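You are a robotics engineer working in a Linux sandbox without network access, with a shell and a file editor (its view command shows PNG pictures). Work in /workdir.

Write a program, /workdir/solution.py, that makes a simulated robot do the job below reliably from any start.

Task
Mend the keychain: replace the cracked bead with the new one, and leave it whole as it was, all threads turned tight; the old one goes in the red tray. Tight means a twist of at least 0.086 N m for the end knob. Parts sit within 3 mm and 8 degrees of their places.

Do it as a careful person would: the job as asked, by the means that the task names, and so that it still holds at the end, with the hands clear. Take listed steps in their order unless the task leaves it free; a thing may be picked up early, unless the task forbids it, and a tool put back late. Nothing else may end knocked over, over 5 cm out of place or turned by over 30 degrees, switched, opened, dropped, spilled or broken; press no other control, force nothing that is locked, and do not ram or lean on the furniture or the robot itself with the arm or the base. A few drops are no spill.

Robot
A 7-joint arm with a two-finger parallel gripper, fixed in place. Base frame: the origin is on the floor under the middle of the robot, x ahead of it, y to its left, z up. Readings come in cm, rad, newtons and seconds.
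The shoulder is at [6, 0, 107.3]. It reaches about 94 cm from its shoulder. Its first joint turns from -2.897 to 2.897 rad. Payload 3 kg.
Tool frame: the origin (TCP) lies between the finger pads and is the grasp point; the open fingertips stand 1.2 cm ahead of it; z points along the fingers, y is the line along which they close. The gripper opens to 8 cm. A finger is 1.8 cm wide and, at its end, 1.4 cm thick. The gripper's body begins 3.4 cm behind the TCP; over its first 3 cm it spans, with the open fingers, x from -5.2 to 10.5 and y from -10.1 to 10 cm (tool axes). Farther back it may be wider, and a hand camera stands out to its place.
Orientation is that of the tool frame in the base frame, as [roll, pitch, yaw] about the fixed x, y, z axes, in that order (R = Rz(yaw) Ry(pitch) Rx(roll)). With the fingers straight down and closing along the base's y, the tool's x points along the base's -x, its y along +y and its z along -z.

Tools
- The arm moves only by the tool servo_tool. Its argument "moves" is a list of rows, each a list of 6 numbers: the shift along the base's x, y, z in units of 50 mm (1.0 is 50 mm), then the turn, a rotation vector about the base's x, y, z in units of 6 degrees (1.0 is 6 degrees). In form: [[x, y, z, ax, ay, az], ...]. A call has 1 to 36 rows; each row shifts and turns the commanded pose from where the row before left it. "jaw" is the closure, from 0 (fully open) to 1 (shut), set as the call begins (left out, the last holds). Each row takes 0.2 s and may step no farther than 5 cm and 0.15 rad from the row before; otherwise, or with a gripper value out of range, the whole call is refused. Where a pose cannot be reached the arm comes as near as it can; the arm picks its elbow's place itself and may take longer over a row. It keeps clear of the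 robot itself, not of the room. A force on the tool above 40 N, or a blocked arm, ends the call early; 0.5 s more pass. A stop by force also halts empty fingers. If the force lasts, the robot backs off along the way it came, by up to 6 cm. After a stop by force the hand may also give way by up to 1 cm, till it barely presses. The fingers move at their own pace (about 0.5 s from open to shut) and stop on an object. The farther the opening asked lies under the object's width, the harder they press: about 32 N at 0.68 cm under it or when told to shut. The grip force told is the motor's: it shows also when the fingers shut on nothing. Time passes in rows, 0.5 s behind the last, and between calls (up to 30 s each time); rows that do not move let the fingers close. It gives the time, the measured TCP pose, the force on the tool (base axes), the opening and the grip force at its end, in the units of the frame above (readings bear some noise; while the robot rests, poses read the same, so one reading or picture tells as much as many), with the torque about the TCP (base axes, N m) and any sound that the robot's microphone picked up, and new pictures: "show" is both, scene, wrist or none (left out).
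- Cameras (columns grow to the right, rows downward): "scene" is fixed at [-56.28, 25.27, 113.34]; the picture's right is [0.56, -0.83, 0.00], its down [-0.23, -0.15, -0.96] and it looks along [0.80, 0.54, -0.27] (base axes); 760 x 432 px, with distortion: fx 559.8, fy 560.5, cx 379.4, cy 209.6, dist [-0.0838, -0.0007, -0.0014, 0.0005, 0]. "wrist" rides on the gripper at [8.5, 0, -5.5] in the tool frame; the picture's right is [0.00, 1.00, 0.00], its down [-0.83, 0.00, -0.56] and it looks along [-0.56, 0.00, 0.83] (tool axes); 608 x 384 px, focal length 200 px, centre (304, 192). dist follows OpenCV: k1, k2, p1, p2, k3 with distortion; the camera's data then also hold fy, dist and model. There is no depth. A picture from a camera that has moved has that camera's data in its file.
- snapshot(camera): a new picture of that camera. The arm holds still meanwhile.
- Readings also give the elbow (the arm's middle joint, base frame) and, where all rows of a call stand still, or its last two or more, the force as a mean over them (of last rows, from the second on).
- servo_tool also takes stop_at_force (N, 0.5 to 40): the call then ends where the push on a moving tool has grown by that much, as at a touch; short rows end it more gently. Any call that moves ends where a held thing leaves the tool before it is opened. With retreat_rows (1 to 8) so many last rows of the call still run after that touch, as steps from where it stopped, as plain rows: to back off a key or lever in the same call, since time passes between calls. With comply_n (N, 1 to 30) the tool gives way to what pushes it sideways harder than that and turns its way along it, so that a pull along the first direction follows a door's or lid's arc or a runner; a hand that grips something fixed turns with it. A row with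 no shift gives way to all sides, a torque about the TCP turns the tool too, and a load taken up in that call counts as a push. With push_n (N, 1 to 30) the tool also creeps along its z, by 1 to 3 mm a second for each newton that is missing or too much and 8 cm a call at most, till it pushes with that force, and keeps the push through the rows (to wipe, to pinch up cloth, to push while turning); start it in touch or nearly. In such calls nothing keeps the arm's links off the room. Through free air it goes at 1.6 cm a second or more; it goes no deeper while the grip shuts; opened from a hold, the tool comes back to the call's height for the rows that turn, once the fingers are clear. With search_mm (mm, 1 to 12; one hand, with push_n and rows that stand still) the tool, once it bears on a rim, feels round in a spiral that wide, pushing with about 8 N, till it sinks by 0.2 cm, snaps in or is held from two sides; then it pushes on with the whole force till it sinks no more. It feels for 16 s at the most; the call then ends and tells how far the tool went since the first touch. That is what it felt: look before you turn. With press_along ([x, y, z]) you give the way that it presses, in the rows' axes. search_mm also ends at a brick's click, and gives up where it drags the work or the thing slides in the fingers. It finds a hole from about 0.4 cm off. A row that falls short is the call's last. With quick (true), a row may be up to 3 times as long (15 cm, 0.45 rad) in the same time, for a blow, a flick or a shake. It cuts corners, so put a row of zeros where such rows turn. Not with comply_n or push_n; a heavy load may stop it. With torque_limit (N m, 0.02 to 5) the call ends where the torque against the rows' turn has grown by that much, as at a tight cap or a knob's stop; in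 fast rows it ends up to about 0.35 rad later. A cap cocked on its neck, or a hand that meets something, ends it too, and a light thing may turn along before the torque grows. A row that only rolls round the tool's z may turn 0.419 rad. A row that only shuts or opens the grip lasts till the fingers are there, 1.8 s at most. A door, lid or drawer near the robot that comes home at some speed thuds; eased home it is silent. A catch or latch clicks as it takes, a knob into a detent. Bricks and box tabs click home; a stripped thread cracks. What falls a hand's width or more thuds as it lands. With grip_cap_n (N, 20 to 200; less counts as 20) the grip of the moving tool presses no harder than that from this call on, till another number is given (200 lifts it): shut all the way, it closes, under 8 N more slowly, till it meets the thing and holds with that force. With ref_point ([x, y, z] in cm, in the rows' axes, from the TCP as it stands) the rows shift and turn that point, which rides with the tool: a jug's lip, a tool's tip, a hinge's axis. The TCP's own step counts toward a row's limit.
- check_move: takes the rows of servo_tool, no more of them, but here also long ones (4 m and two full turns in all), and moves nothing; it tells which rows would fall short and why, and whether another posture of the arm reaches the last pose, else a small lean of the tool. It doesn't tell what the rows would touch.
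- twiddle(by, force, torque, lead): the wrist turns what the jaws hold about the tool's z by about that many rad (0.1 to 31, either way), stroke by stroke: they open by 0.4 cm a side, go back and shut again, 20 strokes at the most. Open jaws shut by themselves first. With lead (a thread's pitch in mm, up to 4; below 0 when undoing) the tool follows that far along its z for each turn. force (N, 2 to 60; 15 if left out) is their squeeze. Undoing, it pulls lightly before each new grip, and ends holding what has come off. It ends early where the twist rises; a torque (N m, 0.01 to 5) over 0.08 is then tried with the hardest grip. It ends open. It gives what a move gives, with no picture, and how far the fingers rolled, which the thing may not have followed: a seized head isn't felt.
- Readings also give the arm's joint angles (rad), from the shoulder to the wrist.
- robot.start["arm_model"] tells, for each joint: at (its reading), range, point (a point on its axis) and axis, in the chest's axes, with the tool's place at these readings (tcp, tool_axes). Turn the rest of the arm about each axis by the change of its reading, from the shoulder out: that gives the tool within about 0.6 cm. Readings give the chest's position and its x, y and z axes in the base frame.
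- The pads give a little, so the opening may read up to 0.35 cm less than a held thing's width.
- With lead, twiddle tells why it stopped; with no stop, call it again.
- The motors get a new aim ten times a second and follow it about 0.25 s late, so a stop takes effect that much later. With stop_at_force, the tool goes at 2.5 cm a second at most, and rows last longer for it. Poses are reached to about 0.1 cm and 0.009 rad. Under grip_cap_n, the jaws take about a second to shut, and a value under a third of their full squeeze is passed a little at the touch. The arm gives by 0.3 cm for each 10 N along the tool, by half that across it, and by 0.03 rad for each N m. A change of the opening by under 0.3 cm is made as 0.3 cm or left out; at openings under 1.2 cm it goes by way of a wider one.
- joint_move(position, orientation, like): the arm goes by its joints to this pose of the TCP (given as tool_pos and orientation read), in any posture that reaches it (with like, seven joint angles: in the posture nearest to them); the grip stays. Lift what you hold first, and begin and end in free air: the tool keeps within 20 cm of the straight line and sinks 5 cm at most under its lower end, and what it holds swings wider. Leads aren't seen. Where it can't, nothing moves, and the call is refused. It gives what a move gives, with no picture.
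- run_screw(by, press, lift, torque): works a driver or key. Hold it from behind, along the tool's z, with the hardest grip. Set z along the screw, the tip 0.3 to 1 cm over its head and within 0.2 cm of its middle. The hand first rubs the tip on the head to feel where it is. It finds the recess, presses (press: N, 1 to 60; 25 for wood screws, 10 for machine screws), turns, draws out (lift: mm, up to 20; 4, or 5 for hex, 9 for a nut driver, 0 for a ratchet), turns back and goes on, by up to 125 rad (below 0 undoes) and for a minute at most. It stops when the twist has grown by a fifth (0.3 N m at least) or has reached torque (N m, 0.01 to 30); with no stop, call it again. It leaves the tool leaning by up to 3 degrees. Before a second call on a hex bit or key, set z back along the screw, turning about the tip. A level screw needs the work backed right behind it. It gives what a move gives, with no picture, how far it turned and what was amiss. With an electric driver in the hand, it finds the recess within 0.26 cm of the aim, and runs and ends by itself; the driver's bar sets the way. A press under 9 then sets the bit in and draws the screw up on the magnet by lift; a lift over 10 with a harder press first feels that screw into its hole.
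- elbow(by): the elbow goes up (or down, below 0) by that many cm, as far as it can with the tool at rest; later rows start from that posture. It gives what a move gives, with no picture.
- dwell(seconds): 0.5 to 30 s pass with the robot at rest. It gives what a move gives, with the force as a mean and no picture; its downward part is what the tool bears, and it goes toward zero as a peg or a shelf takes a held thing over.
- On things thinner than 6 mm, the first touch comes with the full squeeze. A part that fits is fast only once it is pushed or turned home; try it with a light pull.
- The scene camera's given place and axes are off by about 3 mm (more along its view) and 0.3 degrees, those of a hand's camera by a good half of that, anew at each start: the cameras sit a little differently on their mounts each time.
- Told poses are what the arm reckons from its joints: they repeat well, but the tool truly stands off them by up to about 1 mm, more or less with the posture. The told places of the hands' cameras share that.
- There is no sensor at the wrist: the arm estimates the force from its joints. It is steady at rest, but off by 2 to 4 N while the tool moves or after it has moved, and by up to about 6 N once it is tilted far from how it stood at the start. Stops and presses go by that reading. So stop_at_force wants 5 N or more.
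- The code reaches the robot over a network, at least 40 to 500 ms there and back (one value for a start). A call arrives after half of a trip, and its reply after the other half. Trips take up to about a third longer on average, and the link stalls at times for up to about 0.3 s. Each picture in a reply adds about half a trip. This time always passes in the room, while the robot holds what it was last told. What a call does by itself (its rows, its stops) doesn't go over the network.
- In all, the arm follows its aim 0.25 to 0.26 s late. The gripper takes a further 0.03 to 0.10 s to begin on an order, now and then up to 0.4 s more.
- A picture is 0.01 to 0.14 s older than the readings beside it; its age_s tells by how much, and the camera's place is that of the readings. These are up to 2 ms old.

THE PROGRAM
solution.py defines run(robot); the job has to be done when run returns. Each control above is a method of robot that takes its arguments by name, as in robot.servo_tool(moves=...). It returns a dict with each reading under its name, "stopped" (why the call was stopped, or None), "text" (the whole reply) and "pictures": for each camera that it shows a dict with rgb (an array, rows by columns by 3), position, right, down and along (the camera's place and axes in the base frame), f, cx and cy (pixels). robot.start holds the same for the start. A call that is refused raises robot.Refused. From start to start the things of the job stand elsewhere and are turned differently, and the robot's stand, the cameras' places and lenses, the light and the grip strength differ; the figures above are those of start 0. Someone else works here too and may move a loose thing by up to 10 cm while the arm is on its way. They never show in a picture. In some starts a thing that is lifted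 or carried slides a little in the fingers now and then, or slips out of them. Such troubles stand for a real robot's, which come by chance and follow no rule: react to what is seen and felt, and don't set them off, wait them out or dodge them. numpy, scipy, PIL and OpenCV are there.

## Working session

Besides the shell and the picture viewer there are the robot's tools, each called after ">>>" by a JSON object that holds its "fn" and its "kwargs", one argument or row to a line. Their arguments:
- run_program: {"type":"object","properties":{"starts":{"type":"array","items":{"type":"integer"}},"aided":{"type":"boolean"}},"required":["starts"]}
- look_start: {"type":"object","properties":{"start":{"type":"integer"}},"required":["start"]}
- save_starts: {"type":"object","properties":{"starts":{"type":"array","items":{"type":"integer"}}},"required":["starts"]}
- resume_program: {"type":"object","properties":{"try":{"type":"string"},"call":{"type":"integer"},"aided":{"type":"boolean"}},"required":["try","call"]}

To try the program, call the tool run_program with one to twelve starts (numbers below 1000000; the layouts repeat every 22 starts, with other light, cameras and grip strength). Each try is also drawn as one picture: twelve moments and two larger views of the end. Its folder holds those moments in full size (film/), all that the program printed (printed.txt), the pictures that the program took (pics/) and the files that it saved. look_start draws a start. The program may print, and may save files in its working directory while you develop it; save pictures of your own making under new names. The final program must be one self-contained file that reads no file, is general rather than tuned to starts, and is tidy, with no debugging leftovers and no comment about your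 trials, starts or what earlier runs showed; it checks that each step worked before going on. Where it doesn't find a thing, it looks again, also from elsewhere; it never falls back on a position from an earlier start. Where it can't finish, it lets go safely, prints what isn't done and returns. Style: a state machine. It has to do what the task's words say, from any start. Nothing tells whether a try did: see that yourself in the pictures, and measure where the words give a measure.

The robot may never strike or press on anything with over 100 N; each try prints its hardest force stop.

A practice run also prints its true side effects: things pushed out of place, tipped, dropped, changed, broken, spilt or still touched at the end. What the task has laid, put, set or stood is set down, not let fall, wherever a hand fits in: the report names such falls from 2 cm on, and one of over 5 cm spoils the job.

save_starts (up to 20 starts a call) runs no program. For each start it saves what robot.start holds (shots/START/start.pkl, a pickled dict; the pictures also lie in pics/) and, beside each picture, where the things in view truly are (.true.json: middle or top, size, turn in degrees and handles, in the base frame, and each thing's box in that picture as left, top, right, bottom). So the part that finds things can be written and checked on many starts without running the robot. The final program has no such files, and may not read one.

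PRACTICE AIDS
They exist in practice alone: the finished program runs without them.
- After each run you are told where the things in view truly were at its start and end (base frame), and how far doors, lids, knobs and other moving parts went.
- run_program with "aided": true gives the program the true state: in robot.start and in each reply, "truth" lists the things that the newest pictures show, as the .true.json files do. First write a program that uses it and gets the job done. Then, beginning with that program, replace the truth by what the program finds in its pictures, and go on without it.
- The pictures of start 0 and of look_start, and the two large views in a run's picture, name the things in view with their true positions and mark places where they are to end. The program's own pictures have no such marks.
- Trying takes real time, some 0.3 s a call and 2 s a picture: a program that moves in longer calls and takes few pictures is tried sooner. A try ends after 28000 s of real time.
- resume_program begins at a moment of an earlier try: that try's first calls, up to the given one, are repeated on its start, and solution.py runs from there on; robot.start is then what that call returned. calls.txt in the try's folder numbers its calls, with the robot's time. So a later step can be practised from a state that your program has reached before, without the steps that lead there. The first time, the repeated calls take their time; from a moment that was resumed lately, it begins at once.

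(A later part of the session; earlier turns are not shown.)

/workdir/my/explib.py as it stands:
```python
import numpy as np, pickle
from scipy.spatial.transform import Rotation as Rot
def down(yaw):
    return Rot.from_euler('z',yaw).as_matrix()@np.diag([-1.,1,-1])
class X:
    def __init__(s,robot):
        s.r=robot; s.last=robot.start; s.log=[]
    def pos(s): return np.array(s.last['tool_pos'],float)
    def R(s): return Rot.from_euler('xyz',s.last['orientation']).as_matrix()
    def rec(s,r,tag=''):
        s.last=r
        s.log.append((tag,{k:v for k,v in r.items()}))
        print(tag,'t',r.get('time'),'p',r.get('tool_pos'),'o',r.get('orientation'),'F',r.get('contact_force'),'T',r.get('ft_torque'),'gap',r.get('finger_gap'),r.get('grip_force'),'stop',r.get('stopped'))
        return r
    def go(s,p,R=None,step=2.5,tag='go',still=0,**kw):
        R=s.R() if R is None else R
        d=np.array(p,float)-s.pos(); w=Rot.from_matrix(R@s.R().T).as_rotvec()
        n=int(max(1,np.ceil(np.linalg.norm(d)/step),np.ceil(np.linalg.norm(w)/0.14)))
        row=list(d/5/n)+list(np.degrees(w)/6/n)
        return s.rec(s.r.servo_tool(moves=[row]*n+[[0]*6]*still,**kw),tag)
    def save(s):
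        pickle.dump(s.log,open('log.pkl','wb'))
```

```bash
cd /workdir && grep -A1 -E "^(turn|pull)" runs/005_start0/printed.txt | cut -c1-135 | head -36; cat > my/mont.py <<'E'
import sys,glob
from PIL import Image, ImageDraw
def mont(fs,box=None,scale=1,cols=3,out='/workdir/my/z.png'):
    ims=[]
    for f in fs:
        im=Image.open(f).convert('RGB') if isinstance(f,str) else Image.fromarray(f)
        if box: im=im.crop(box)
        if scale!=1: im=im.resize((int(im.width*scale),int(im.height*scale)),Image.BICUBIC)
        if isinstance(f,str): ImageDraw.Draw(im).text((2,2),f.split('/')[-1][:3],fill=(255,255,0))
        ims.append(im)
    w=max(i.width for i in ims);h=max(i.height for i in ims)
    W=Image.new('RGB',(w*min(cols,len(ims)),h*((len(ims)+cols-1)//cols)))
    for i,im in enumerate(ims): W.paste(im,((i%cols)*w,(i//cols)*h))
    W.save(out)
E
python3 -c "
import sys;sys.path.insert(0,'my')
from mont import *
fs=sorted(glob.glob('runs/005_start0/pics/*wrist.png'))
mont(fs[-4:],(254,160,354,320),4,4)"
```

```text
turn t 37.2 p [2.02, 71.47, 88.03] o [3.138, 0.002, 1.576] F [-1.3, 0.6, 2.2] T [0.2, -0.02, -0.11] gap 1.88 19.3 stop None
    [('end ', [2.0, 71.5, 87.8], -90.0, 0), ('keyc', [2.0, 71.5, 81.3], 4.0, 0)] -2.719
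pull t 38.3 p [2.03, 71.47, 88.17] o [3.136, 0.001, 1.572] F [0.1, -0.4, -1.5] T [0.21, 0.0, -0.05] gap 1.88 19.8 stop None
    [('end ', [2.0, 71.4, 88.0], -90.0, 0), ('keyc', [2.0, 71.5, 81.5], 3.0, 0)] -2.716
--
turn t 48.8 p [2.01, 71.49, 88.02] o [-3.14, 0.004, 1.569] F [-1.4, -0.7, 1.3] T [0.15, -0.42, -0.01] gap 1.94 18.6 stop None
    [('end ', [2.0, 71.5, 87.9], 179.0, 0), ('keyc', [2.0, 71.5, 81.3], 3.0, 0)] -2.712
pull t 50.0 p [2.03, 71.48, 88.22] o [-3.14, 0.004, 1.569] F [-0.7, 0.0, -2.5] T [0.05, -0.18, -0.07] gap 1.94 19.3 stop None
    [('end ', [2.0, 71.5, 88.1], 179.0, 0), ('keyc', [2.0, 71.5, 81.6], 3.0, 0)] -2.716
--
turn t 60.2 p [2.03, 71.46, 87.97] o [3.14, 0.002, 1.574] F [0.3, 0.7, -0.5] T [0.06, -0.1, -0.04] gap 1.86 19.3 stop None
    [('end ', [2.0, 71.4, 87.9], 90.0, 0), ('keyc', [2.0, 71.5, 81.4], 4.0, 0)] -2.716
pull t 61.4 p [2.03, 71.45, 88.23] o [3.14, 0.002, 1.571] F [0.2, -0.1, -1.7] T [0.17, -0.1, -0.08] gap 1.86 19.7 stop None
    [('end ', [2.0, 71.4, 88.2], 89.0, 0), ('keyc', [2.0, 71.5, 81.6], 3.0, 0)] -2.714
--
turn t 71.5 p [2.03, 71.46, 88.01] o [3.138, 0.002, 1.573] F [-0.1, 0.7, 1.0] T [0.08, 0.08, -0.14] gap 1.93 18.9 stop None
    [('end ', [2.0, 71.5, 88.0], -1.0, 0), ('keyc', [2.0, 71.5, 81.3], 4.0, 0)] -2.714
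pull t 72.6 p [1.98, 71.44, 88.2] o [3.138, 0.002, 1.569] F [0.4, -0.5, -2.5] T [0.18, 0.17, -0.14] gap 1.93 18.5 stop None
    [('end ', [2.0, 71.4, 88.1], -1.0, 0), ('keyc', [2.0, 71.5, 81.5], 3.0, 0)] -2.71
--
turn t 82.9 p [2.0, 71.44, 88.02] o [3.138, 0.0, 1.574] F [-1.1, -0.1, -0.2] T [0.1, -0.3, -0.16] gap 1.87 18.9 stop None
    [('end ', [2.0, 71.4, 88.0], -91.0, 0), ('keyc', [2.0, 71.5, 81.4], 4.0, 0)] -2.714
pull t 84.1 p [2.02, 71.43, 88.2] o [3.136, 0.0, 1.572] F [0.4, 1.0, -2.2] T [-0.07, -0.25, -0.17] gap 1.87 19.3 stop None
    [('end ', [2.0, 71.4, 88.2], -91.0, 0), ('keyc', [2.0, 71.5, 81.5], 3.0, 0)] -2.712
--
turn t 94.2 p [2.02, 71.49, 88.05] o [-3.14, 0.004, 1.573] F [1.2, 1.2, 1.9] T [0.02, -0.05, -0.2] gap 1.94 17.3 stop None
    [('end ', [2.0, 71.5, 88.1], 179.0, 0), ('keyc', [2.0, 71.5, 81.4], 3.0, 0)] -2.716
pull t 95.3 p [2.02, 71.47, 88.16] o [-3.14, 0.005, 1.569] F [-0.3, 0.2, -1.6] T [0.15, -0.15, -0.22] gap 1.94 17.7 stop None
    [('end ', [2.0, 71.4, 88.2], 179.0, 0), ('keyc', [2.0, 71.5, 81.5], 3.0, 0)] -2.714
--
turn t 105.7 p [2.01, 71.48, 88.02] o [3.14, 0.0, 1.572] F [1.3, -0.1, -0.3] T [0.27, -0.02, -0.15] gap 1.91 18.7 stop None
    [('end ', [2.0, 71.4, 88.1], 89.0, 0), ('keyc', [2.0, 71.5, 81.4], 4.0, 0)] -2.712
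pull t 106.8 p [1.97, 71.45, 88.24] o [3.138, -0.002, 1.569] F [0.6, 0.6, -2.0] T [0.31, 0.03, -0.26] gap 1.91 19.3 stop None
    [('end ', [2.0, 71.4, 88.4], 89.0, 0), ('keyc', [2.0, 71.5, 81.6], 3.0, 0)] -2.709
--
turn t 117.0 p [1.99, 71.47, 88.06] o [3.14, 0.0, 1.576] F [-2.1, 1.3, 2.2] T [0.02, -0.17, -0.15] gap 2.0 19.3 stop None
```

View /workdir/my/z.png

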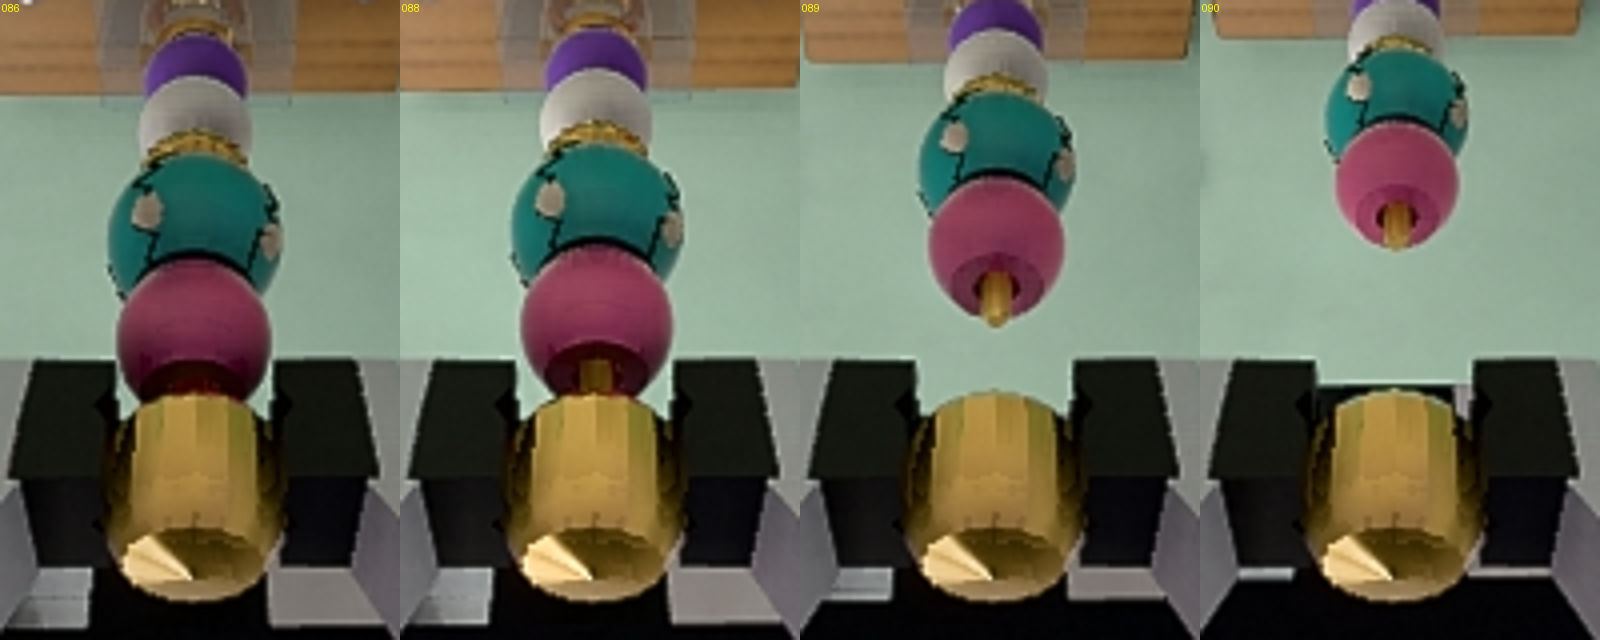

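```bash
cd /workdir && tail -3 runs/005_start0/calls.txt; cat my/explib.py > solution.py; cat >> solution.py <<'E'
def run(robot):
    x=X(robot)
    rng=np.random.default_rng(0)
    def step(d,w=(0,0,0),still=0):
        p=x.pos(); R=x.R()
        r=robot.servo_tool(moves=[list(np.array(d)/5)+list(np.degrees(w)/6)]+[[0]*6]*still); x.last=r
        print('cmd',np.round(np.array(d)*10,2),'got',np.round((x.pos()-p)*10,2),'rot',np.round(Rot.from_matrix(x.R()@R.T).as_rotvec()*1000,1),'pos',x.pos())
    for i in range(2): step([0,0,0])
    for i in range(5): step([0.02,0,0])
    for i in range(5): step([-0.02,0,0])
    for i in range(5): step([0,0.02,0])
    for i in range(5): step([0,-0.02,0])
    for i in range(4): step([0,0,0.03])
    for i in range(4): step([0,0,-0.03])
    step([0,0,0],still=8)
    for i in range(3):
        step([0,0,-1]); step([0,0,1])
E
```

```text
66 129.7 s servo_tool
67 130.8 s servo_tool
68 131.9 s servo_tool
```

>>> {"fn": "resume_program", "kwargs": {
  "try": "runs/005_start0",
  "call": 68,
  "aided": true
}}

```text
start 0: the program ran to its end; ended at 171 s after 37 calls; force stops 0; side effects: wj bead end is still touched; picture: runs/006_start0/film.png
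truly, at the start (base frame, cm): small bead middle [2.0, 71.5, 79.5], turned 0.0 degrees; small bead middle [2.0, 71.5, 81.2], turned 0.0 degrees; spacer bead middle [2.0, 71.5, 82.5], turned 0.0 degrees; new bead middle [-9.0, 63.6, 75.7], turned 23.0 degrees; small bead middle [2.0, 71.5, 86.0], turned 0.0 degrees; end knob middle [2.0, 71.5, 87.8], turned 0.0 degrees; cracked bead middle [2.0, 71.5, 84.1], turned 0.0 degrees; red tray top [21.0, 70.5, 74.4], turned 0.0 degrees; keychain bar middle [2.0, 71.5, 81.3], turned 0.0 degrees; scrap tray middle [21.0, 70.5, 74.9], turned 0.0 degrees
truly, at the end (base frame, cm): small bead middle [2.0, 71.5, 79.5], turned 3.0 degrees; small bead middle [2.0, 71.5, 81.2], turned 3.0 degrees; spacer bead middle [2.0, 71.5, 82.5], turned 3.0 degrees; new bead middle [-9.0, 63.6, 75.7], turned 23.0 degrees; small bead middle [2.0, 71.5, 86.0], turned 3.0 degrees; end knob middle [2.0, 71.4, 91.4], turned -90.0 degrees; cracked bead middle [2.0, 71.5, 84.1], turned 3.0 degrees; red tray top [21.0, 70.5, 74.4], turned 0.0 degrees; keychain bar middle [2.0, 71.5, 81.3], turned 3.0 degrees; large bead middle [-11.2, 68.5, 75.7], turned 22.0 degrees; scrap tray middle [21.0, 70.5, 74.9], turned 0.0 degrees; leaflet middle [-4.4, 95.6, 87.3], turned 15.0 degrees; bead peg board middle [-17.5, 62.8, 74.7], turned 23.0 degrees
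 2.06 71.48 91.25]
cmd [0.2 0.  0. ] got [ 0.   0.  -0.1] rot [0. 0. 0.] pos [ 2.06 71.48 91.24]
cmd [0.2 0.  0. ] got [0. 0. 0.] rot [0. 0. 0.] pos [ 2.06 71.48 91.24]
cmd [-0.2  0.   0. ] got [0. 0. 0.] rot [0. 0. 0.] pos [ 2.06 71.48 91.24]
cmd [-0.2  0.   0. ] got [0. 0. 0.] rot [0. 0. 0.] pos [ 2.06 71.48 91.24]
cmd [-0.2  0.   0. ] got [0. 0. 0.] rot [0. 0. 0.] pos [ 2.06 71.48 91.24]
cmd [-0.2  0.   0. ] got [0. 0. 0.] rot [0. 0. 0.] pos [ 2.06 71.48 91.24]
cmd [-0.2  0.   0. ] got [-0.7 -0.3  0.2] rot [0. 0. 0.] pos [ 1.99 71.45 91.26]
cmd [0.  0.2 0. ] got [ 0.  -0.1 -0.2] rot [0. 0. 0.] pos [ 1.99 71.44 91.24]
cmd [0.  0.2 0. ] got [0.  0.1 0.1] rot [0. 0. 0.] pos [ 1.99 71.45 91.25]
cmd [0.  0.2 0. ] got [ 0.  -0.1 -0.1] rot [0. 0. 0.] pos [ 1.99 71.44 91.24]
cmd [0.  0.2 0. ] got [ 0.1  1.4 -0.4] rot [0. 0. 0.] pos [ 2.   71.58 91.2 ]
cmd [0.  0.2 0. ] got [0.1 0.  0.1] rot [0. 0. 0.] pos [ 2.01 71.58 91.21]
cmd [ 0.  -0.2  0. ] got [ 0.   0.  -0.1] rot [0. 0. 0.] pos [ 2.01 71.58 91.2 ]
cmd [ 0.  -0.2  0. ] got [0.  0.  0.1] rot [0. 0. 0.] pos [ 2.01 71.58 91.21]
cmd [ 0.  -0.2  0. ] got [ 0.   0.  -0.1] rot [0. 0. 0.] pos [ 2.01 71.58 91.2 ]
cmd [ 0.  -0.2  0. ] got [ 0.7 -0.9  0.1] rot [0. 0. 0.] pos [ 2.08 71.49 91.21]
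cmd [ 0.  -0.2  0. ] got [-0.1  0.  -0.2] rot [0. 0. 0.] pos [ 2.07 71.49 91.19]
cmd [0.  0.  0.3] got [-0.8 -0.7  1. ] rot [0. 0. 0.] pos [ 1.99 71.42 91.29]
cmd [0.  0.  0.3] got [-0.1  0.  -0.2] rot [0. 0. 0.] pos [ 1.98 71.42 91.27]
cmd [0.  0.  0.3] got [0. 0. 0.] rot [0. 0. 0.] pos [ 1.98 71.42 91.27]
cmd [0.  0.  0.3] got [0.1 0.  0.9] rot [0. 0. 0.] pos [ 1.99 71.42 91.36]
cmd [ 0.   0.  -0.3] got [0. 0. 0.] rot [0. 0. 0.] pos [ 1.99 71.42 91.36]
cmd [ 0.   0.  -0.3] got [ 0.   0.2 -1.3] rot [0. 0. 0.] pos [ 1.99 71.44 91.23]
cmd [ 0.   0.  -0.3] got [0.  0.  0.2] rot [0. 0. 0.] pos [ 1.99 71.44 91.25]
cmd [ 0.   0.  -0.3] got [ 0.   0.  -0.1] rot [0. 0. 0.] pos [ 1.99 71.44 91.24]
cmd [0 0 0] got [0. 0. 0.] rot [0. 0. 0.] pos [ 1.99 71.44 91.24]
cmd [  0   0 -10] got [ -0.2  -0.1 -10.2] rot [-0. -1.  2.] pos [ 1.97 71.43 90.22]
cmd [ 0  0 10] got [ 0.2 -0.1  9.9] rot [ 0.  0. -2.] pos [ 1.99 71.42 91.21]
cmd [  0   0 -10] got [ -0.1   0.3 -10. ] rot [ 1. -0.  2.] pos [ 1.98 71.45 90.21]
cmd [ 0  0 10] got [ 0.1 -0.2 10.4] rot [-1.  0. -2.] pos [ 1.99 71.43 91.25]
cmd [  0   0 -10] got [-0.2  0.3 -9.5] rot [0. 1. 2.] pos [ 1.97 71.46 90.3 ]
cmd [ 0  0 10] got [ 0.1 -0.1  8.7] rot [-0. -1. -2.] pos [ 1.98 71.45 91.17]
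```

```bash
cd /workdir && cat my/explib.py > solution.py; cat >> solution.py <<'E'
def run(robot):
    x=X(robot)
    rng=np.random.default_rng(0)
    def rows(ds,**kw):
        x.last=robot.servo_tool(moves=[list(np.array(d)/5)+[0,0,0] for d in ds],**kw)
    base=np.array([2,71.5,92.5])
    cmd=np.array([1.99,71.44,91.24])
    rows([base-cmd]); cmd=base.copy()
    res={}
    a=np.array([1,1,0.]);z=np.array([0,0,1.])
    for name,pre in [('plain',[]),('hopz',[z*.5,0*z]),('diag',[(a+z)*.4,0*z]),('diag_slow',[(a+z)*.4,(a+z)*.3,(a+z)*.2,(a+z)*.1,0*z]),('degauss',[(a+z)*.3,-(a+z)*.2,(a+z)*.14,-(a+z)*.09,(a+z)*.05,-(a+z)*.03,0*z])]:
        E=[]
        for i in range(12):
            t=base+rng.uniform(-.15,.15,3)
            pts=[cmd]+[t+p for p in pre]+([] if pre else [t])
            rows(np.diff(pts,axis=0)); cmd=t
            E.append(x.pos()-t)
        E=np.array(E)*10
        print(name,'mean',E.mean(0).round(2),'std',E.std(0).round(2))
    print('jaw test')
    for i in range(6):
        rows([[0,0,0.04]]); print(x.pos()-cmd, end=' '); rows([[0,0,0]],jaw=1); print(x.pos()-cmd)
E
```

```text
(no output)
```

>>> {"fn": "resume_program", "kwargs": {
  "try": "runs/005_start0",
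  "call": 68
}}

```text
start 0: the program ran to its end; ended at 234 s after 73 calls; force stops 0; side effects: wj bead end is still touched; picture: runs/007_start0/film.png
truly, at the start (base frame, cm): small bead middle [2.0, 71.5, 79.5], turned 0.0 degrees; small bead middle [2.0, 71.5, 81.2], turned 0.0 degrees; spacer bead middle [2.0, 71.5, 82.5], turned 0.0 degrees; new bead middle [-9.0, 63.6, 75.7], turned 23.0 degrees; small bead middle [2.0, 71.5, 86.0], turned 0.0 degrees; end knob middle [2.0, 71.5, 87.8], turned 0.0 degrees; cracked bead middle [2.0, 71.5, 84.1], turned 0.0 degrees; red tray top [21.0, 70.5, 74.4], turned 0.0 degrees; keychain bar middle [2.0, 71.5, 81.3], turned 0.0 degrees; scrap tray middle [21.0, 70.5, 74.9], turned 0.0 degrees
truly, at the end (base frame, cm): small bead middle [2.0, 71.5, 79.5], turned 3.0 degrees; small bead middle [2.0, 71.5, 81.2], turned 3.0 degrees; spacer bead middle [2.0, 71.5, 82.5], turned 3.0 degrees; new bead middle [-9.0, 63.6, 75.7], turned 23.0 degrees; small bead middle [2.0, 71.5, 86.0], turned 3.0 degrees; end knob middle [2.2, 71.6, 93.0], turned -90.0 degrees; cracked bead middle [2.0, 71.5, 84.1], turned 3.0 degrees; red tray top [21.0, 70.5, 74.4], turned 0.0 degrees; keychain bar middle [2.0, 71.5, 81.3], turned 3.0 degrees; large bead middle [-11.2, 68.5, 75.7], turned 22.0 degrees; leaflet middle [-4.4, 95.6, 87.3], turned 15.0 degrees; scrap tray middle [21.0, 70.5, 74.9], turned 0.0 degrees; bead peg board middle [-17.5, 62.8, 74.7], turned 23.0 degrees
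plain mean [ 0.3   0.22 -0.1 ] std [0.26 0.24 0.19]
hopz mean [0.27 0.   0.25] std [0.31 0.2  0.24]
diag mean [0.46 0.01 0.09] std [0.3  0.36 0.19]
diag_slow mean [0.57 0.04 0.23] std [0.22 0.38 0.24]
degauss mean [ 0.35 -0.05  0.09] std [0.24 0.21 0.24]
jaw test
[0.02247591 0.01228563 0.02552545] [0.02247591 0.01228563 0.02552545]
[0.02247591 0.00228563 0.10552545] [0.02247591 0.00228563 0.09552545]
[0.02247591 0.00228563 0.09552545] [0.02247591 0.00228563 0.09552545]
[0.06247591 0.00228563 0.21552545] [ 0.06247591 -0.00771437  0.20552545]
[ 0.06247591 -0.00771437  0.20552545] [ 0.06247591 -0.00771437  0.20552545]
[ 0.06247591 -0.00771437  0.20552545] [ 0.06247591 -0.00771437  0.20552545]
```

```bash
cd /workdir && cat >> my/explib.py <<'E'
def show(r,names=('end knob','keychain bar')):
    T=r.get('truth',[])
    print('   ',[(t['name'][:4],t['centre'],t['yaw'],t['tilt']) for t in T if t['name'] in names],r.get('joint angles',[0])[-1])
def extra(r):
    print('   >',r['text'].split('chest axes')[1].split('\n',1)[-1].replace('\n',' ; '))
E
cat my/explib.py > solution.py; cat >> solution.py <<'E'
def run(robot):
    x=X(robot)
    x.go([2,71.47,89.0])
    r=x.rec(robot.servo_tool(moves=[[0,0,-0.1/5,0,0,0]]*14,stop_at_force=5,show='wrist'),'down'); show(r); extra(r)
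    for i in range(4):
        r=x.rec(robot.twiddle(by=20,force=20,lead=0.7,torque=0.12),'tw'); extra(r)
        show(robot.snapshot(camera='wrist'))
        if r['stopped']: break
    x.save()
E
```

```text
(no output)
```

>>> {"fn": "resume_program", "kwargs": {
  "try": "runs/005_start0",
  "call": 68,
  "aided": true
}}

```text
start 0: the program ran to its end; ended at 274 s after 6 calls; force stops 0; side effects: none; picture: runs/008_start0/film.png
truly, at the start (base frame, cm): small bead middle [2.0, 71.5, 79.5], turned 0.0 degrees; small bead middle [2.0, 71.5, 81.2], turned 0.0 degrees; spacer bead middle [2.0, 71.5, 82.5], turned 0.0 degrees; new bead middle [-9.0, 63.6, 75.7], turned 23.0 degrees; small bead middle [2.0, 71.5, 86.0], turned 0.0 degrees; end knob middle [2.0, 71.5, 87.8], turned 0.0 degrees; cracked bead middle [2.0, 71.5, 84.1], turned 0.0 degrees; red tray top [21.0, 70.5, 74.4], turned 0.0 degrees; keychain bar middle [2.0, 71.5, 81.3], turned 0.0 degrees; scrap tray middle [21.0, 70.5, 74.9], turned 0.0 degrees
truly, at the end (base frame, cm): small bead middle [2.0, 71.5, 79.5], turned -1.0 degrees; small bead middle [2.0, 71.5, 81.2], turned -1.0 degrees; spacer bead middle [2.0, 71.5, 82.5], turned -1.0 degrees; new bead middle [-9.0, 63.6, 75.7], turned 23.0 degrees; small bead middle [2.0, 71.5, 86.0], turned -1.0 degrees; end knob middle [2.0, 71.5, 87.8], turned -117.0 degrees; cracked bead middle [2.0, 71.5, 84.1], turned -1.0 degrees; red tray top [21.0, 70.5, 74.4], turned 0.0 degrees; keychain bar middle [2.0, 71.5, 81.3], turned -1.0 degrees; large bead middle [-11.2, 68.5, 75.7], turned 22.0 degrees; scrap tray middle [21.0, 70.5, 74.9], turned 0.0 degrees; leaflet middle [-4.4, 95.6, 87.3], turned 15.0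 degrees; bead peg board middle [-17.5, 62.8, 74.7], turned 23.0 degrees
go t 133.2 p [1.98, 71.48, 89.01] o [3.137, 0.004, 1.567] F [0.4, -0.1, 0.0] T [0.18, 0.01, -0.13] gap 1.9 18.8 stop None
down t 136.8 p [2.07, 71.51, 88.03] o [3.137, 0.004, 1.567] F [0.0, -2.3, -0.3] T [0.34, -0.08, 0.02] gap 1.9 18.8 stop stopped in row 14: the force on the tool changed by as much as was asked; the commanded pose now lies on the row's line, as far along as the tool got
    [('end ', [2.0, 71.5, 88.2], -90.0, 0), ('keyc', [2.1, 71.5, 81.4], 2.0, 0)] -2.71
   > stopped in row 14: the force on the tool changed by as much as was asked; the commanded pose now lies on the row's line, as far along as the tool got
tw t 197.6 p [2.02, 71.52, 87.92] o [3.142, -0.007, -2.728] F [0.1, -0.2, -1.6] T [0.22, -0.04, -0.12] gap 3.07 0.1 stop None
   > fingers rolled: 20.001 ; strokes: 7
    [('end ', [2.0, 71.5, 88.0], -156.0, 0), ('keyc', [2.0, 71.5, 81.3], -4.0, 0)] 0
tw t 273.7 p [2.09, 71.43, 87.77] o [3.136, -0.016, -1.426] F [-0.3, -0.6, -0.2] T [0.24, -0.15, -0.09] gap 2.98 0.0 stop the twist at the wrist rose to the torque asked for
   > fingers rolled: 18.029 ; strokes: 8 ; stopped: the twist at the wrist rose to the torque asked for
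    [('end ', [2.0, 71.5, 87.8], -117.0, 0), ('keyc', [2.0, 71.5, 81.3], -1.0, 0)] 0
```

```bash
cd /workdir && tail -6 runs/008_start0/calls.txt; cat my/explib.py > solution.py; cat >> solution.py <<'E'
def run(robot):
    x=X(robot)
    for tq in (0.06,0.09,0.12,0.15,0.18,0.22,0.26,0.3,0.35,0.4,0.5):
        r=robot.twiddle(by=1.5,force=20,lead=0.7,torque=tq); x.last=r; print(tq,r['ft_torque'],r.get('sound'),end=''); extra(r)
        show(robot.snapshot(camera='wrist'))
    x.save()
E
```

```text
69 133.2 s servo_tool
70 136.8 s servo_tool
71 197.6 s twiddle
72 197.9 s snapshot
73 273.7 s twiddle
74 274.0 s snapshot
```

>>> {"fn": "resume_program", "kwargs": {
  "try": "runs/008_start0",
  "call": 74,
  "aided": true
}}

```text
start 0: the program ran to its end; ended at 375 s after 22 calls; force stops 0; side effects: none; picture: runs/009_start0/film.png
truly, at the start (base frame, cm): small bead middle [2.0, 71.5, 79.5], turned 0.0 degrees; small bead middle [2.0, 71.5, 81.2], turned 0.0 degrees; spacer bead middle [2.0, 71.5, 82.5], turned 0.0 degrees; new bead middle [-9.0, 63.6, 75.7], turned 23.0 degrees; small bead middle [2.0, 71.5, 86.0], turned 0.0 degrees; end knob middle [2.0, 71.5, 87.8], turned 0.0 degrees; cracked bead middle [2.0, 71.5, 84.1], turned 0.0 degrees; red tray top [21.0, 70.5, 74.4], turned 0.0 degrees; keychain bar middle [2.0, 71.5, 81.3], turned 0.0 degrees; scrap tray middle [21.0, 70.5, 74.9], turned 0.0 degrees
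truly, at the end (base frame, cm): small bead middle [1.4, 71.4, 79.7], turned 0.0 degrees; small bead middle [1.1, 71.3, 81.4], turned 0.0 degrees; spacer bead middle [0.9, 71.2, 82.6], turned -1.0 degrees; new bead middle [-9.0, 63.6, 75.7], turned 23.0 degrees; small bead middle [0.2, 71.1, 86.0], turned -1.0 degrees; end knob middle [-0.2, 71.0, 87.7], turned -137.0 degrees; cracked bead middle [0.6, 71.2, 84.1], turned -1.0 degrees; red tray top [21.0, 70.5, 74.4], turned 0.0 degrees; keychain bar middle [1.1, 71.3, 81.5], turned 0.0 degrees; large bead middle [-11.2, 68.5, 75.7], turned 22.0 degrees; scrap tray middle [21.0, 70.5, 74.9], turned 0.0 degrees; leaflet middle [-4.4, 95.6, 87.3], turned 15.0 degrees; bead peg board middle [-17.5, 62.8, 74.7], turned 23.0 degrees
0.06 [0.05, -0.15, -0.16] None   > fingers rolled: 0.035 ; strokes: 2 ; stopped: the twist at the wrist rose to the torque asked for
    [('end ', [2.0, 71.5, 87.8], -126.0, 0), ('keyc', [2.0, 71.5, 81.3], -2.0, 0)] 0
0.09 [-0.02, 0.0, -0.21] None   > fingers rolled: 0.035 ; strokes: 2 ; stopped: the twist at the wrist rose to the torque asked for
    [('end ', [2.0, 71.5, 87.8], -133.0, 0), ('keyc', [2.0, 71.5, 81.3], -2.0, 0)] 0
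0.12 [0.07, -0.05, -0.04] None   > fingers rolled: 0.035 ; strokes: 2 ; stopped: the twist at the wrist rose to the torque asked for
    [('end ', [2.0, 71.5, 87.8], -136.0, 0), ('keyc', [2.0, 71.5, 81.3], -4.0, 0)] 0
0.15 [0.12, -0.01, -0.12] None   > fingers rolled: 0.646 ; strokes: 2 ; stopped: the twist at the wrist rose to the torque asked for
    [('end ', [2.0, 71.5, 87.8], -134.0, 0), ('keyc', [2.0, 71.5, 81.3], -1.0, 0)] 0
0.18 [0.13, -0.05, -0.11] None   > fingers rolled: 0.803 ; strokes: 2 ; stopped: the twist at the wrist rose to the torque asked for
    [('end ', [2.0, 71.5, 87.8], -134.0, 0), ('keyc', [2.0, 71.5, 81.3], -1.0, 0)] 0
0.22 [0.11, -0.08, -0.22] None   > fingers rolled: 1.047 ; strokes: 2 ; stopped: the grip shut on nothing
    [('end ', [-0.2, 71.0, 87.7], -137.0, 12), ('keyc', [1.1, 71.3, 81.5], 0.0, 12)] 0
0.26 [0.11, -0.09, -0.21] None   > fingers rolled: 0.0 ; strokes: 0 ; stopped: the jaws are shut, and hold nothing
    [('end ', [-0.2, 71.0, 87.7], -137.0, 12), ('keyc', [1.1, 71.3, 81.5], 0.0, 12)] 0
0.3 [0.11, -0.1, -0.21] None   > fingers rolled: 0.0 ; strokes: 0 ; stopped: the jaws are shut, and hold nothing
    [('end ', [-0.2, 71.0, 87.7], -137.0, 12), ('keyc', [1.1, 71.3, 81.5], 0.0, 12)] 0
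0.35 [0.11, -0.08, -0.21] None   > fingers rolled: 0.0 ; strokes: 0 ; stopped: the jaws are shut, and hold nothing
    [('end ', [-0.2, 71.0, 87.7], -137.0, 12), ('keyc', [1.1, 71.3, 81.5], 0.0, 12)] 0
0.4 [0.1, -0.09, -0.21] None   > fingers rolled: 0.0 ; strokes: 0 ; stopped: the jaws are shut, and hold nothing
    [('end ', [-0.2, 71.0, 87.7], -137.0, 12), ('keyc', [1.1, 71.3, 81.5], 0.0, 12)] 0
0.5 [0.1, -0.11, -0.22] None   > fingers rolled: 0.0 ; strokes: 0 ; stopped: the jaws are shut, and hold nothing
    [('end ', [-0.2, 71.0, 87.7], -137.0, 12), ('keyc', [1.1, 71.3, 81.5], 0.0, 12)] 0
```

```bash
cd /workdir && cat my/explib.py > solution.py; cat >> solution.py <<'E'
def rel(r):
    T={t['name']:t for t in r['truth']}
    return (T['end knob']['yaw'],T['keychain bar']['yaw'],T['end knob']['yaw']-T['keychain bar']['yaw'],T['end knob']['centre'],T['end knob']['tilt'])
def run(robot):
    x=X(robot)
    x.last=robot.servo_tool(moves=[[0]*6])
    x.go([2,71.47,87.9],Rot.from_euler('xyz',[np.pi,0,-1.426]).as_matrix())
    r=x.rec(robot.servo_tool(moves=[[0]*6],jaw=1,grip_cap_n=200,show='wrist'),'shut'); print(rel(r))
    for tq in (0.02,0.04,0.06,0.09,0.12,0.15):
        r=robot.servo_tool(moves=[[0,0,0,0,0,1]]*10,show='wrist'); print('undone',rel(r),r['ft_torque'][2])
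        r=robot.servo_tool(moves=[[0,0,0,0,0,-0.4]]*36,torque_limit=tq,show='wrist'); print(tq,rel(r),r['ft_torque'][2],round(np.degrees(r['orientation'][2]),1),r['finger_gap'],r['grip_force'],(r['stopped'] or '')[:90])
    x.save()
E
```

```text
(no output)
```

>>> {"fn": "resume_program", "kwargs": {
  "try": "runs/008_start0",
  "call": 74,
  "aided": true
}}

```text
start 0: the program ran to its end; ended at 320 s after 15 calls; force stops 0; side effects: wj bead end is still touched; picture: runs/010_start0/film.png
truly, at the start (base frame, cm): small bead middle [2.0, 71.5, 79.5], turned 0.0 degrees; small bead middle [2.0, 71.5, 81.2], turned 0.0 degrees; spacer bead middle [2.0, 71.5, 82.5], turned 0.0 degrees; new bead middle [-9.0, 63.6, 75.7], turned 23.0 degrees; small bead middle [2.0, 71.5, 86.0], turned 0.0 degrees; end knob middle [2.0, 71.5, 87.8], turned 0.0 degrees; cracked bead middle [2.0, 71.5, 84.1], turned 0.0 degrees; red tray top [21.0, 70.5, 74.4], turned 0.0 degrees; keychain bar middle [2.0, 71.5, 81.3], turned 0.0 degrees; scrap tray middle [21.0, 70.5, 74.9], turned 0.0 degrees
truly, at the end (base frame, cm): small bead middle [1.9, 71.5, 79.5], turned 2.0 degrees; small bead middle [1.9, 71.5, 81.2], turned 2.0 degrees; spacer bead middle [1.9, 71.5, 82.5], turned 2.0 degrees; new bead middle [-9.0, 63.6, 75.7], turned 23.0 degrees; small bead middle [1.9, 71.5, 86.0], turned 2.0 degrees; end knob middle [1.9, 71.5, 87.8], turned 62.0 degrees; cracked bead middle [1.9, 71.5, 84.1], turned 2.0 degrees; red tray top [21.0, 70.5, 74.4], turned 0.0 degrees; keychain bar middle [1.9, 71.5, 81.4], turned 2.0 degrees; large bead middle [-11.2, 68.5, 75.7], turned 22.0 degrees; scrap tray middle [21.0, 70.5, 74.9], turned 0.0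 degrees; leaflet middle [-4.4, 95.6, 87.3], turned 15.0 degrees; bead peg board middle [-17.5, 62.8, 74.7], turned 23.0 degrees
go t 276.1 p [1.88, 71.52, 87.9] o [3.142, -0.003, -1.426] F [-0.3, 1.4, -1.3] T [-0.04, -0.14, -0.11] gap 2.98 0.1 stop None
shut t 277.3 p [2.0, 71.51, 87.88] o [3.14, -0.003, -1.426] F [-0.2, -0.2, -0.7] T [0.03, -0.08, -0.12] gap 1.86 32.5 stop None
(-117.0, -1.0, -116.0, [2.0, 71.5, 87.8], 0)
undone (-58.0, 4.0, -62.0, [1.9, 71.5, 87.8], 0) -0.27
0.02 (-59.0, 2.0, -61.0, [2.0, 71.5, 87.8], 0) -0.19 -23.1 1.86 32.0 stopped in row 2: the torque grew by the amount asked; the commanded pose is now the measu
undone (1.0, 4.0, -3.0, [1.9, 71.5, 87.8], 0) -0.01
0.04 (-85.0, -4.0, -81.0, [2.0, 71.5, 87.8], 0) -0.09 -49.2 1.86 31.7 
undone (-25.0, 4.0, -29.0, [1.9, 71.5, 87.8], 0) -0.39
0.06 (-27.0, 2.0, -29.0, [2.0, 71.5, 87.8], 0) -0.27 8.7 1.86 31.6 stopped in row 3: the torque grew by the amount asked; the commanded pose is now the measu
undone (33.0, 4.0, 29.0, [2.0, 71.5, 87.8], 0) -0.14
0.09 (-48.0, -3.0, -45.0, [2.0, 71.5, 87.8], 0) -0.15 -12.4 1.86 31.9 stopped in row 35: the torque grew by the amount asked; the commanded pose is now the meas
undone (12.0, 4.0, 8.0, [1.9, 71.5, 87.8], 0) -0.14
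0.12 (4.0, -2.0, 6.0, [1.9, 71.5, 87.8], 0) -0.04 39.4 1.86 32.0 stopped in row 5: the torque grew by the amount asked; the commanded pose is now the measu
undone (64.0, 4.0, 60.0, [1.9, 71.5, 87.8], 0) -0.25
0.15 (62.0, 2.0, 60.0, [1.9, 71.5, 87.8], 0) -0.1 97.6 1.86 31.6 stopped in row 3: the torque grew by the amount asked; the commanded pose is now the measu
```

```bash
cd /workdir && cat my/explib.py > solution.py; cat >> solution.py <<'E'
def rel(r):
    T={t['name']:t for t in r['truth']}
    return (T['end knob']['yaw'],T['keychain bar']['yaw'],T['end knob']['yaw']-T['keychain bar']['yaw'],T['end knob']['centre'],T['end knob']['tilt'])
def run(robot):
    x=X(robot)
    x.last=robot.servo_tool(moves=[[0]*6],grip_cap_n=200)
    for tq in (0.02,0.04,0.06,0.08,0.09,0.10,0.12,0.14,0.16,0.18,0.2):
        x.last=robot.servo_tool(moves=[[0]*6],jaw=0.6)
        R=down(1.57)
        d=np.array([2,71.47,87.9])-x.pos(); w=Rot.from_matrix(R@x.R().T).as_rotvec()
        x.last=robot.servo_tool(moves=[list(d/5/24)+list(np.degrees(w)/6/24)]*24)
        robot.servo_tool(moves=[[0]*6],jaw=1)
        r=robot.servo_tool(moves=[[0,0,0,0,0,1.3]]*10,show='wrist'); a=rel(r)
        r=robot.twiddle(by=3,force=20,lead=0.7,torque=tq); x.last=r
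        print(tq,'from',a[2],'to',rel(robot.snapshot(camera='wrist')),r.get('sound'),r['fingers rolled'],r['strokes'],(r['stopped'] or '')[:30],r['orientation'][2])
    x.save()
E
```

```text
(no output)
```

>>> {"fn": "resume_program", "kwargs": {
  "try": "runs/008_start0",
  "call": 74,
  "aided": true
}}

```text
start 0: the program ran to its end; ended at 556 s after 67 calls; force stops 0; side effects: none; picture: runs/011_start0/film.png
truly, at the start (base frame, cm): small bead middle [2.0, 71.5, 79.5], turned 0.0 degrees; small bead middle [2.0, 71.5, 81.2], turned 0.0 degrees; spacer bead middle [2.0, 71.5, 82.5], turned 0.0 degrees; new bead middle [-9.0, 63.6, 75.7], turned 23.0 degrees; small bead middle [2.0, 71.5, 86.0], turned 0.0 degrees; end knob middle [2.0, 71.5, 87.8], turned 0.0 degrees; cracked bead middle [2.0, 71.5, 84.1], turned 0.0 degrees; red tray top [21.0, 70.5, 74.4], turned 0.0 degrees; keychain bar middle [2.0, 71.5, 81.3], turned 0.0 degrees; scrap tray middle [21.0, 70.5, 74.9], turned 0.0 degrees
truly, at the end (base frame, cm): small bead middle [2.0, 71.5, 79.5], turned -2.0 degrees; small bead middle [2.0, 71.5, 81.2], turned -2.0 degrees; spacer bead middle [2.0, 71.5, 82.5], turned -3.0 degrees; new bead middle [-9.0, 63.6, 75.7], turned 23.0 degrees; small bead middle [2.0, 71.5, 86.0], turned -3.0 degrees; end knob middle [2.0, 71.5, 87.8], turned -147.0 degrees; cracked bead middle [2.0, 71.5, 84.1], turned -3.0 degrees; red tray top [21.0, 70.5, 74.4], turned 0.0 degrees; keychain bar middle [2.0, 71.5, 81.3], turned -2.0 degrees; large bead middle [-11.2, 68.5, 75.7], turned 22.0 degrees; scrap tray middle [21.0, 70.5, 74.9], turned 0.0 degrees; leaflet middle [-4.4, 95.6, 87.3], turned 15.0 degrees; bead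 peg board middle [-17.5, 62.8, 74.7], turned 23.0 degrees
0.02 from -52.0 to (-57.0, -2.0, -55.0, [2.0, 71.5, 87.8], 0) None 0.035 2 the twist at the wrist rose to -0.34
0.04 from 18.0 to (-86.0, -1.0, -85.0, [2.1, 71.6, 87.8], 0) None 1.728 3 the twist at the wrist rose to -1.026
0.06 from -14.0 to (-99.0, -1.0, -98.0, [2.0, 71.5, 87.8], 0) None 1.117 3 the twist at the wrist rose to -1.738
0.08 from -24.0 to (-106.0, 0.0, -106.0, [2.1, 71.5, 87.8], 0) None 1.239 3 the twist at the wrist rose to -1.857
0.09 from -31.0 to (-110.0, 0.0, -110.0, [2.0, 71.5, 87.8], 0) None 1.623 3 the twist at the wrist rose to -1.897
0.1 from -36.0 to (-116.0, 0.0, -116.0, [2.0, 71.5, 87.8], 0) None 1.728 3 the twist at the wrist rose to -2.023
0.12 from -51.0 to (-108.0, -1.0, -107.0, [1.9, 71.5, 87.8], 0) None 1.431 2 the twist at the wrist rose to -0.623
0.14 from -35.0 to (-127.0, -2.0, -125.0, [2.0, 71.5, 87.8], 0) None 1.501 3 the twist at the wrist rose to -2.236
0.16 from -53.0 to (-147.0, -2.0, -145.0, [2.0, 71.5, 87.8], 0) None 1.868 3 the twist at the wrist rose to -1.353
0.18 from -89.0 to (-124.0, -2.0, -122.0, [1.9, 71.5, 87.8], 0) None 0.663 2 the twist at the wrist rose to -0.304
0.2 from -51.0 to (-147.0, -2.0, -145.0, [2.0, 71.5, 87.8], 0) None 1.972 3 the twist at the wrist rose to -2.625
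```

```bash
cd /workdir && cat my/explib.py > solution.py; cat >> solution.py <<'E'
def rel(r):
    T={t['name']:t for t in r['truth']}
    return (T['end knob']['yaw'],T['keychain bar']['yaw'],T['end knob']['yaw']-T['keychain bar']['yaw'],T['end knob']['centre'],T['end knob']['tilt'])
def run(robot):
    x=X(robot)
    x.last=robot.servo_tool(moves=[[0]*6],grip_cap_n=200)
    def place(yaw):
        x.last=robot.servo_tool(moves=[[0]*6],jaw=0.6)
        R=down(yaw)
        d=np.array([2,71.47,87.9])-x.pos(); w=Rot.from_matrix(R@x.R().T).as_rotvec()
        x.last=robot.servo_tool(moves=[list(d/5/24)+list(np.degrees(w)/6/24)]*24)
        robot.servo_tool(moves=[[0]*6],jaw=1)
    for tq in (0.05,0.05,0.05,0.09,0.09,0.09,0.13,0.13,0.13,0.17,0.17,0.17):
        place(1.57)
        r=robot.servo_tool(moves=[[0,0,0,0,0,1.3]]*10,show='wrist'); a=rel(r)
        r=robot.twiddle(by=3,force=20,lead=0.7,torque=tq); x.last=r
        print(tq,'from',a[2],'to',rel(robot.snapshot(camera='wrist'))[2],r.get('sound'),r['fingers rolled'],r['strokes'],(r['stopped'] or '')[:30],r['orientation'][2])
    place(2.6)
    for i in range(16):
        r=robot.servo_tool(moves=[[0,0,0,0,0,-0.8]]*2,show='wrist'); print(round(np.degrees(r['orientation'][2])),rel(r)[2:],r['ft_torque'][2],r['finger_gap'],r.get('sound'),r['stopped'])
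    x.save()
E
```

```text
(no output)
```

>>> {"fn": "resume_program", "kwargs": {
  "try": "runs/003_start0",
  "call": 16,
  "aided": true
}}

```text
start 0: the program ran to its end; ended at 364 s after 92 calls; force stops 0; side effects: wj bead end is still touched; picture: runs/012_start0/film.png
truly, at the start (base frame, cm): small bead middle [2.0, 71.5, 79.5], turned 0.0 degrees; small bead middle [2.0, 71.5, 81.2], turned 0.0 degrees; spacer bead middle [2.0, 71.5, 82.5], turned 0.0 degrees; new bead middle [-9.0, 63.6, 75.7], turned 23.0 degrees; small bead middle [2.0, 71.5, 86.0], turned 0.0 degrees; end knob middle [2.0, 71.5, 87.8], turned 0.0 degrees; cracked bead middle [2.0, 71.5, 84.1], turned 0.0 degrees; red tray top [21.0, 70.5, 74.4], turned 0.0 degrees; keychain bar middle [2.0, 71.5, 81.3], turned 0.0 degrees; scrap tray middle [21.0, 70.5, 74.9], turned 0.0 degrees
truly, at the end (base frame, cm): small bead middle [2.0, 71.5, 79.5], turned -5.0 degrees; small bead middle [2.0, 71.5, 81.2], turned -5.0 degrees; spacer bead middle [2.0, 71.5, 82.5], turned -6.0 degrees; new bead middle [-9.0, 63.6, 75.7], turned 23.0 degrees; small bead middle [2.0, 71.5, 86.0], turned -7.0 degrees; end knob middle [2.0, 71.4, 87.8], turned -64.0 degrees; cracked bead middle [2.0, 71.5, 84.1], turned -6.0 degrees; red tray top [21.0, 70.5, 74.4], turned 0.0 degrees; keychain bar middle [2.0, 71.5, 81.3], turned -5.0 degrees; large bead middle [-11.2, 68.5, 75.7], turned 22.0 degrees; scrap tray middle [21.0, 70.5, 74.9], turned 0.0 degrees; leaflet middle [-4.4, 95.6, 87.3], turned 15.0 degrees; bead peg board middle [-17.5, 62.8, 74.7], turned 23.0 degrees
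0.05 from 74.0 to 4.0 None 1.239 3 the twist at the wrist rose to -1.672
0.05 from 80.0 to 1.0 None 1.134 3 the twist at the wrist rose to -1.888
0.05 from 74.0 to 17.0 None 0.838 2 the twist at the wrist rose to -0.47
0.09 from 90.0 to -8.0 None 1.606 3 the twist at the wrist rose to -2.047
0.09 from 56.0 to -1.0 None 1.082 2 the twist at the wrist rose to -0.662
0.09 from 72.0 to -14.0 None 1.501 3 the twist at the wrist rose to -2.147
0.13 from 56.0 to -33.0 None 1.606 3 the twist at the wrist rose to -2.028
0.13 from 18.0 to -8.0 None 0.489 2 the twist at the wrist rose to -0.333
0.13 from 57.0 to -38.0 None 1.623 3 the twist at the wrist rose to -1.995
0.17 from 19.0 to -18.0 None 0.663 2 the twist at the wrist rose to -0.335
0.17 from 56.0 to -30.0 None 3.002 2  3.072
0.17 from 44.0 to -38.0 None 1.484 3 the twist at the wrist rose to -2.051
-41 (-39.0, [2.1, 71.4, 87.8], 1) 0.0 1.85 None None
-50 (-42.0, [2.0, 71.3, 87.8], 1) 0.09 1.85 None None
-59 (-50.0, [2.0, 71.3, 87.8], 1) 0.26 1.85 None None
-69 (-55.0, [2.0, 71.3, 87.8], 1) -0.02 1.9 None None
-79 (-56.0, [1.9, 71.3, 87.8], 1) 0.07 1.91 None None
-89 (-56.0, [2.0, 71.3, 87.8], 1) 0.04 1.86 None None
-98 (-55.0, [1.9, 71.4, 87.8], 1) 0.1 1.85 None None
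-108 (-58.0, [1.9, 71.5, 87.8], 0) -0.01 1.88 None None
-117 (-58.0, [1.9, 71.4, 87.8], 0) 0.04 1.91 None None
-127 (-57.0, [2.0, 71.5, 87.8], 0) -0.27 1.87 None None
-136 (-58.0, [1.9, 71.5, 87.8], 0) 0.02 1.85 None None
-146 (-59.0, [2.0, 71.4, 87.8], 0) 0.11 1.9 None None
-156 (-59.0, [2.0, 71.5, 87.8], 0) -0.09 1.91 None None
-166 (-59.0, [2.0, 71.5, 87.8], 0) -0.22 1.85 None None
-175 (-59.0, [2.0, 71.5, 87.8], 0) 0.03 1.85 None None
176 (-59.0, [2.0, 71.4, 87.8], 0) 0.04 1.9 None None
```

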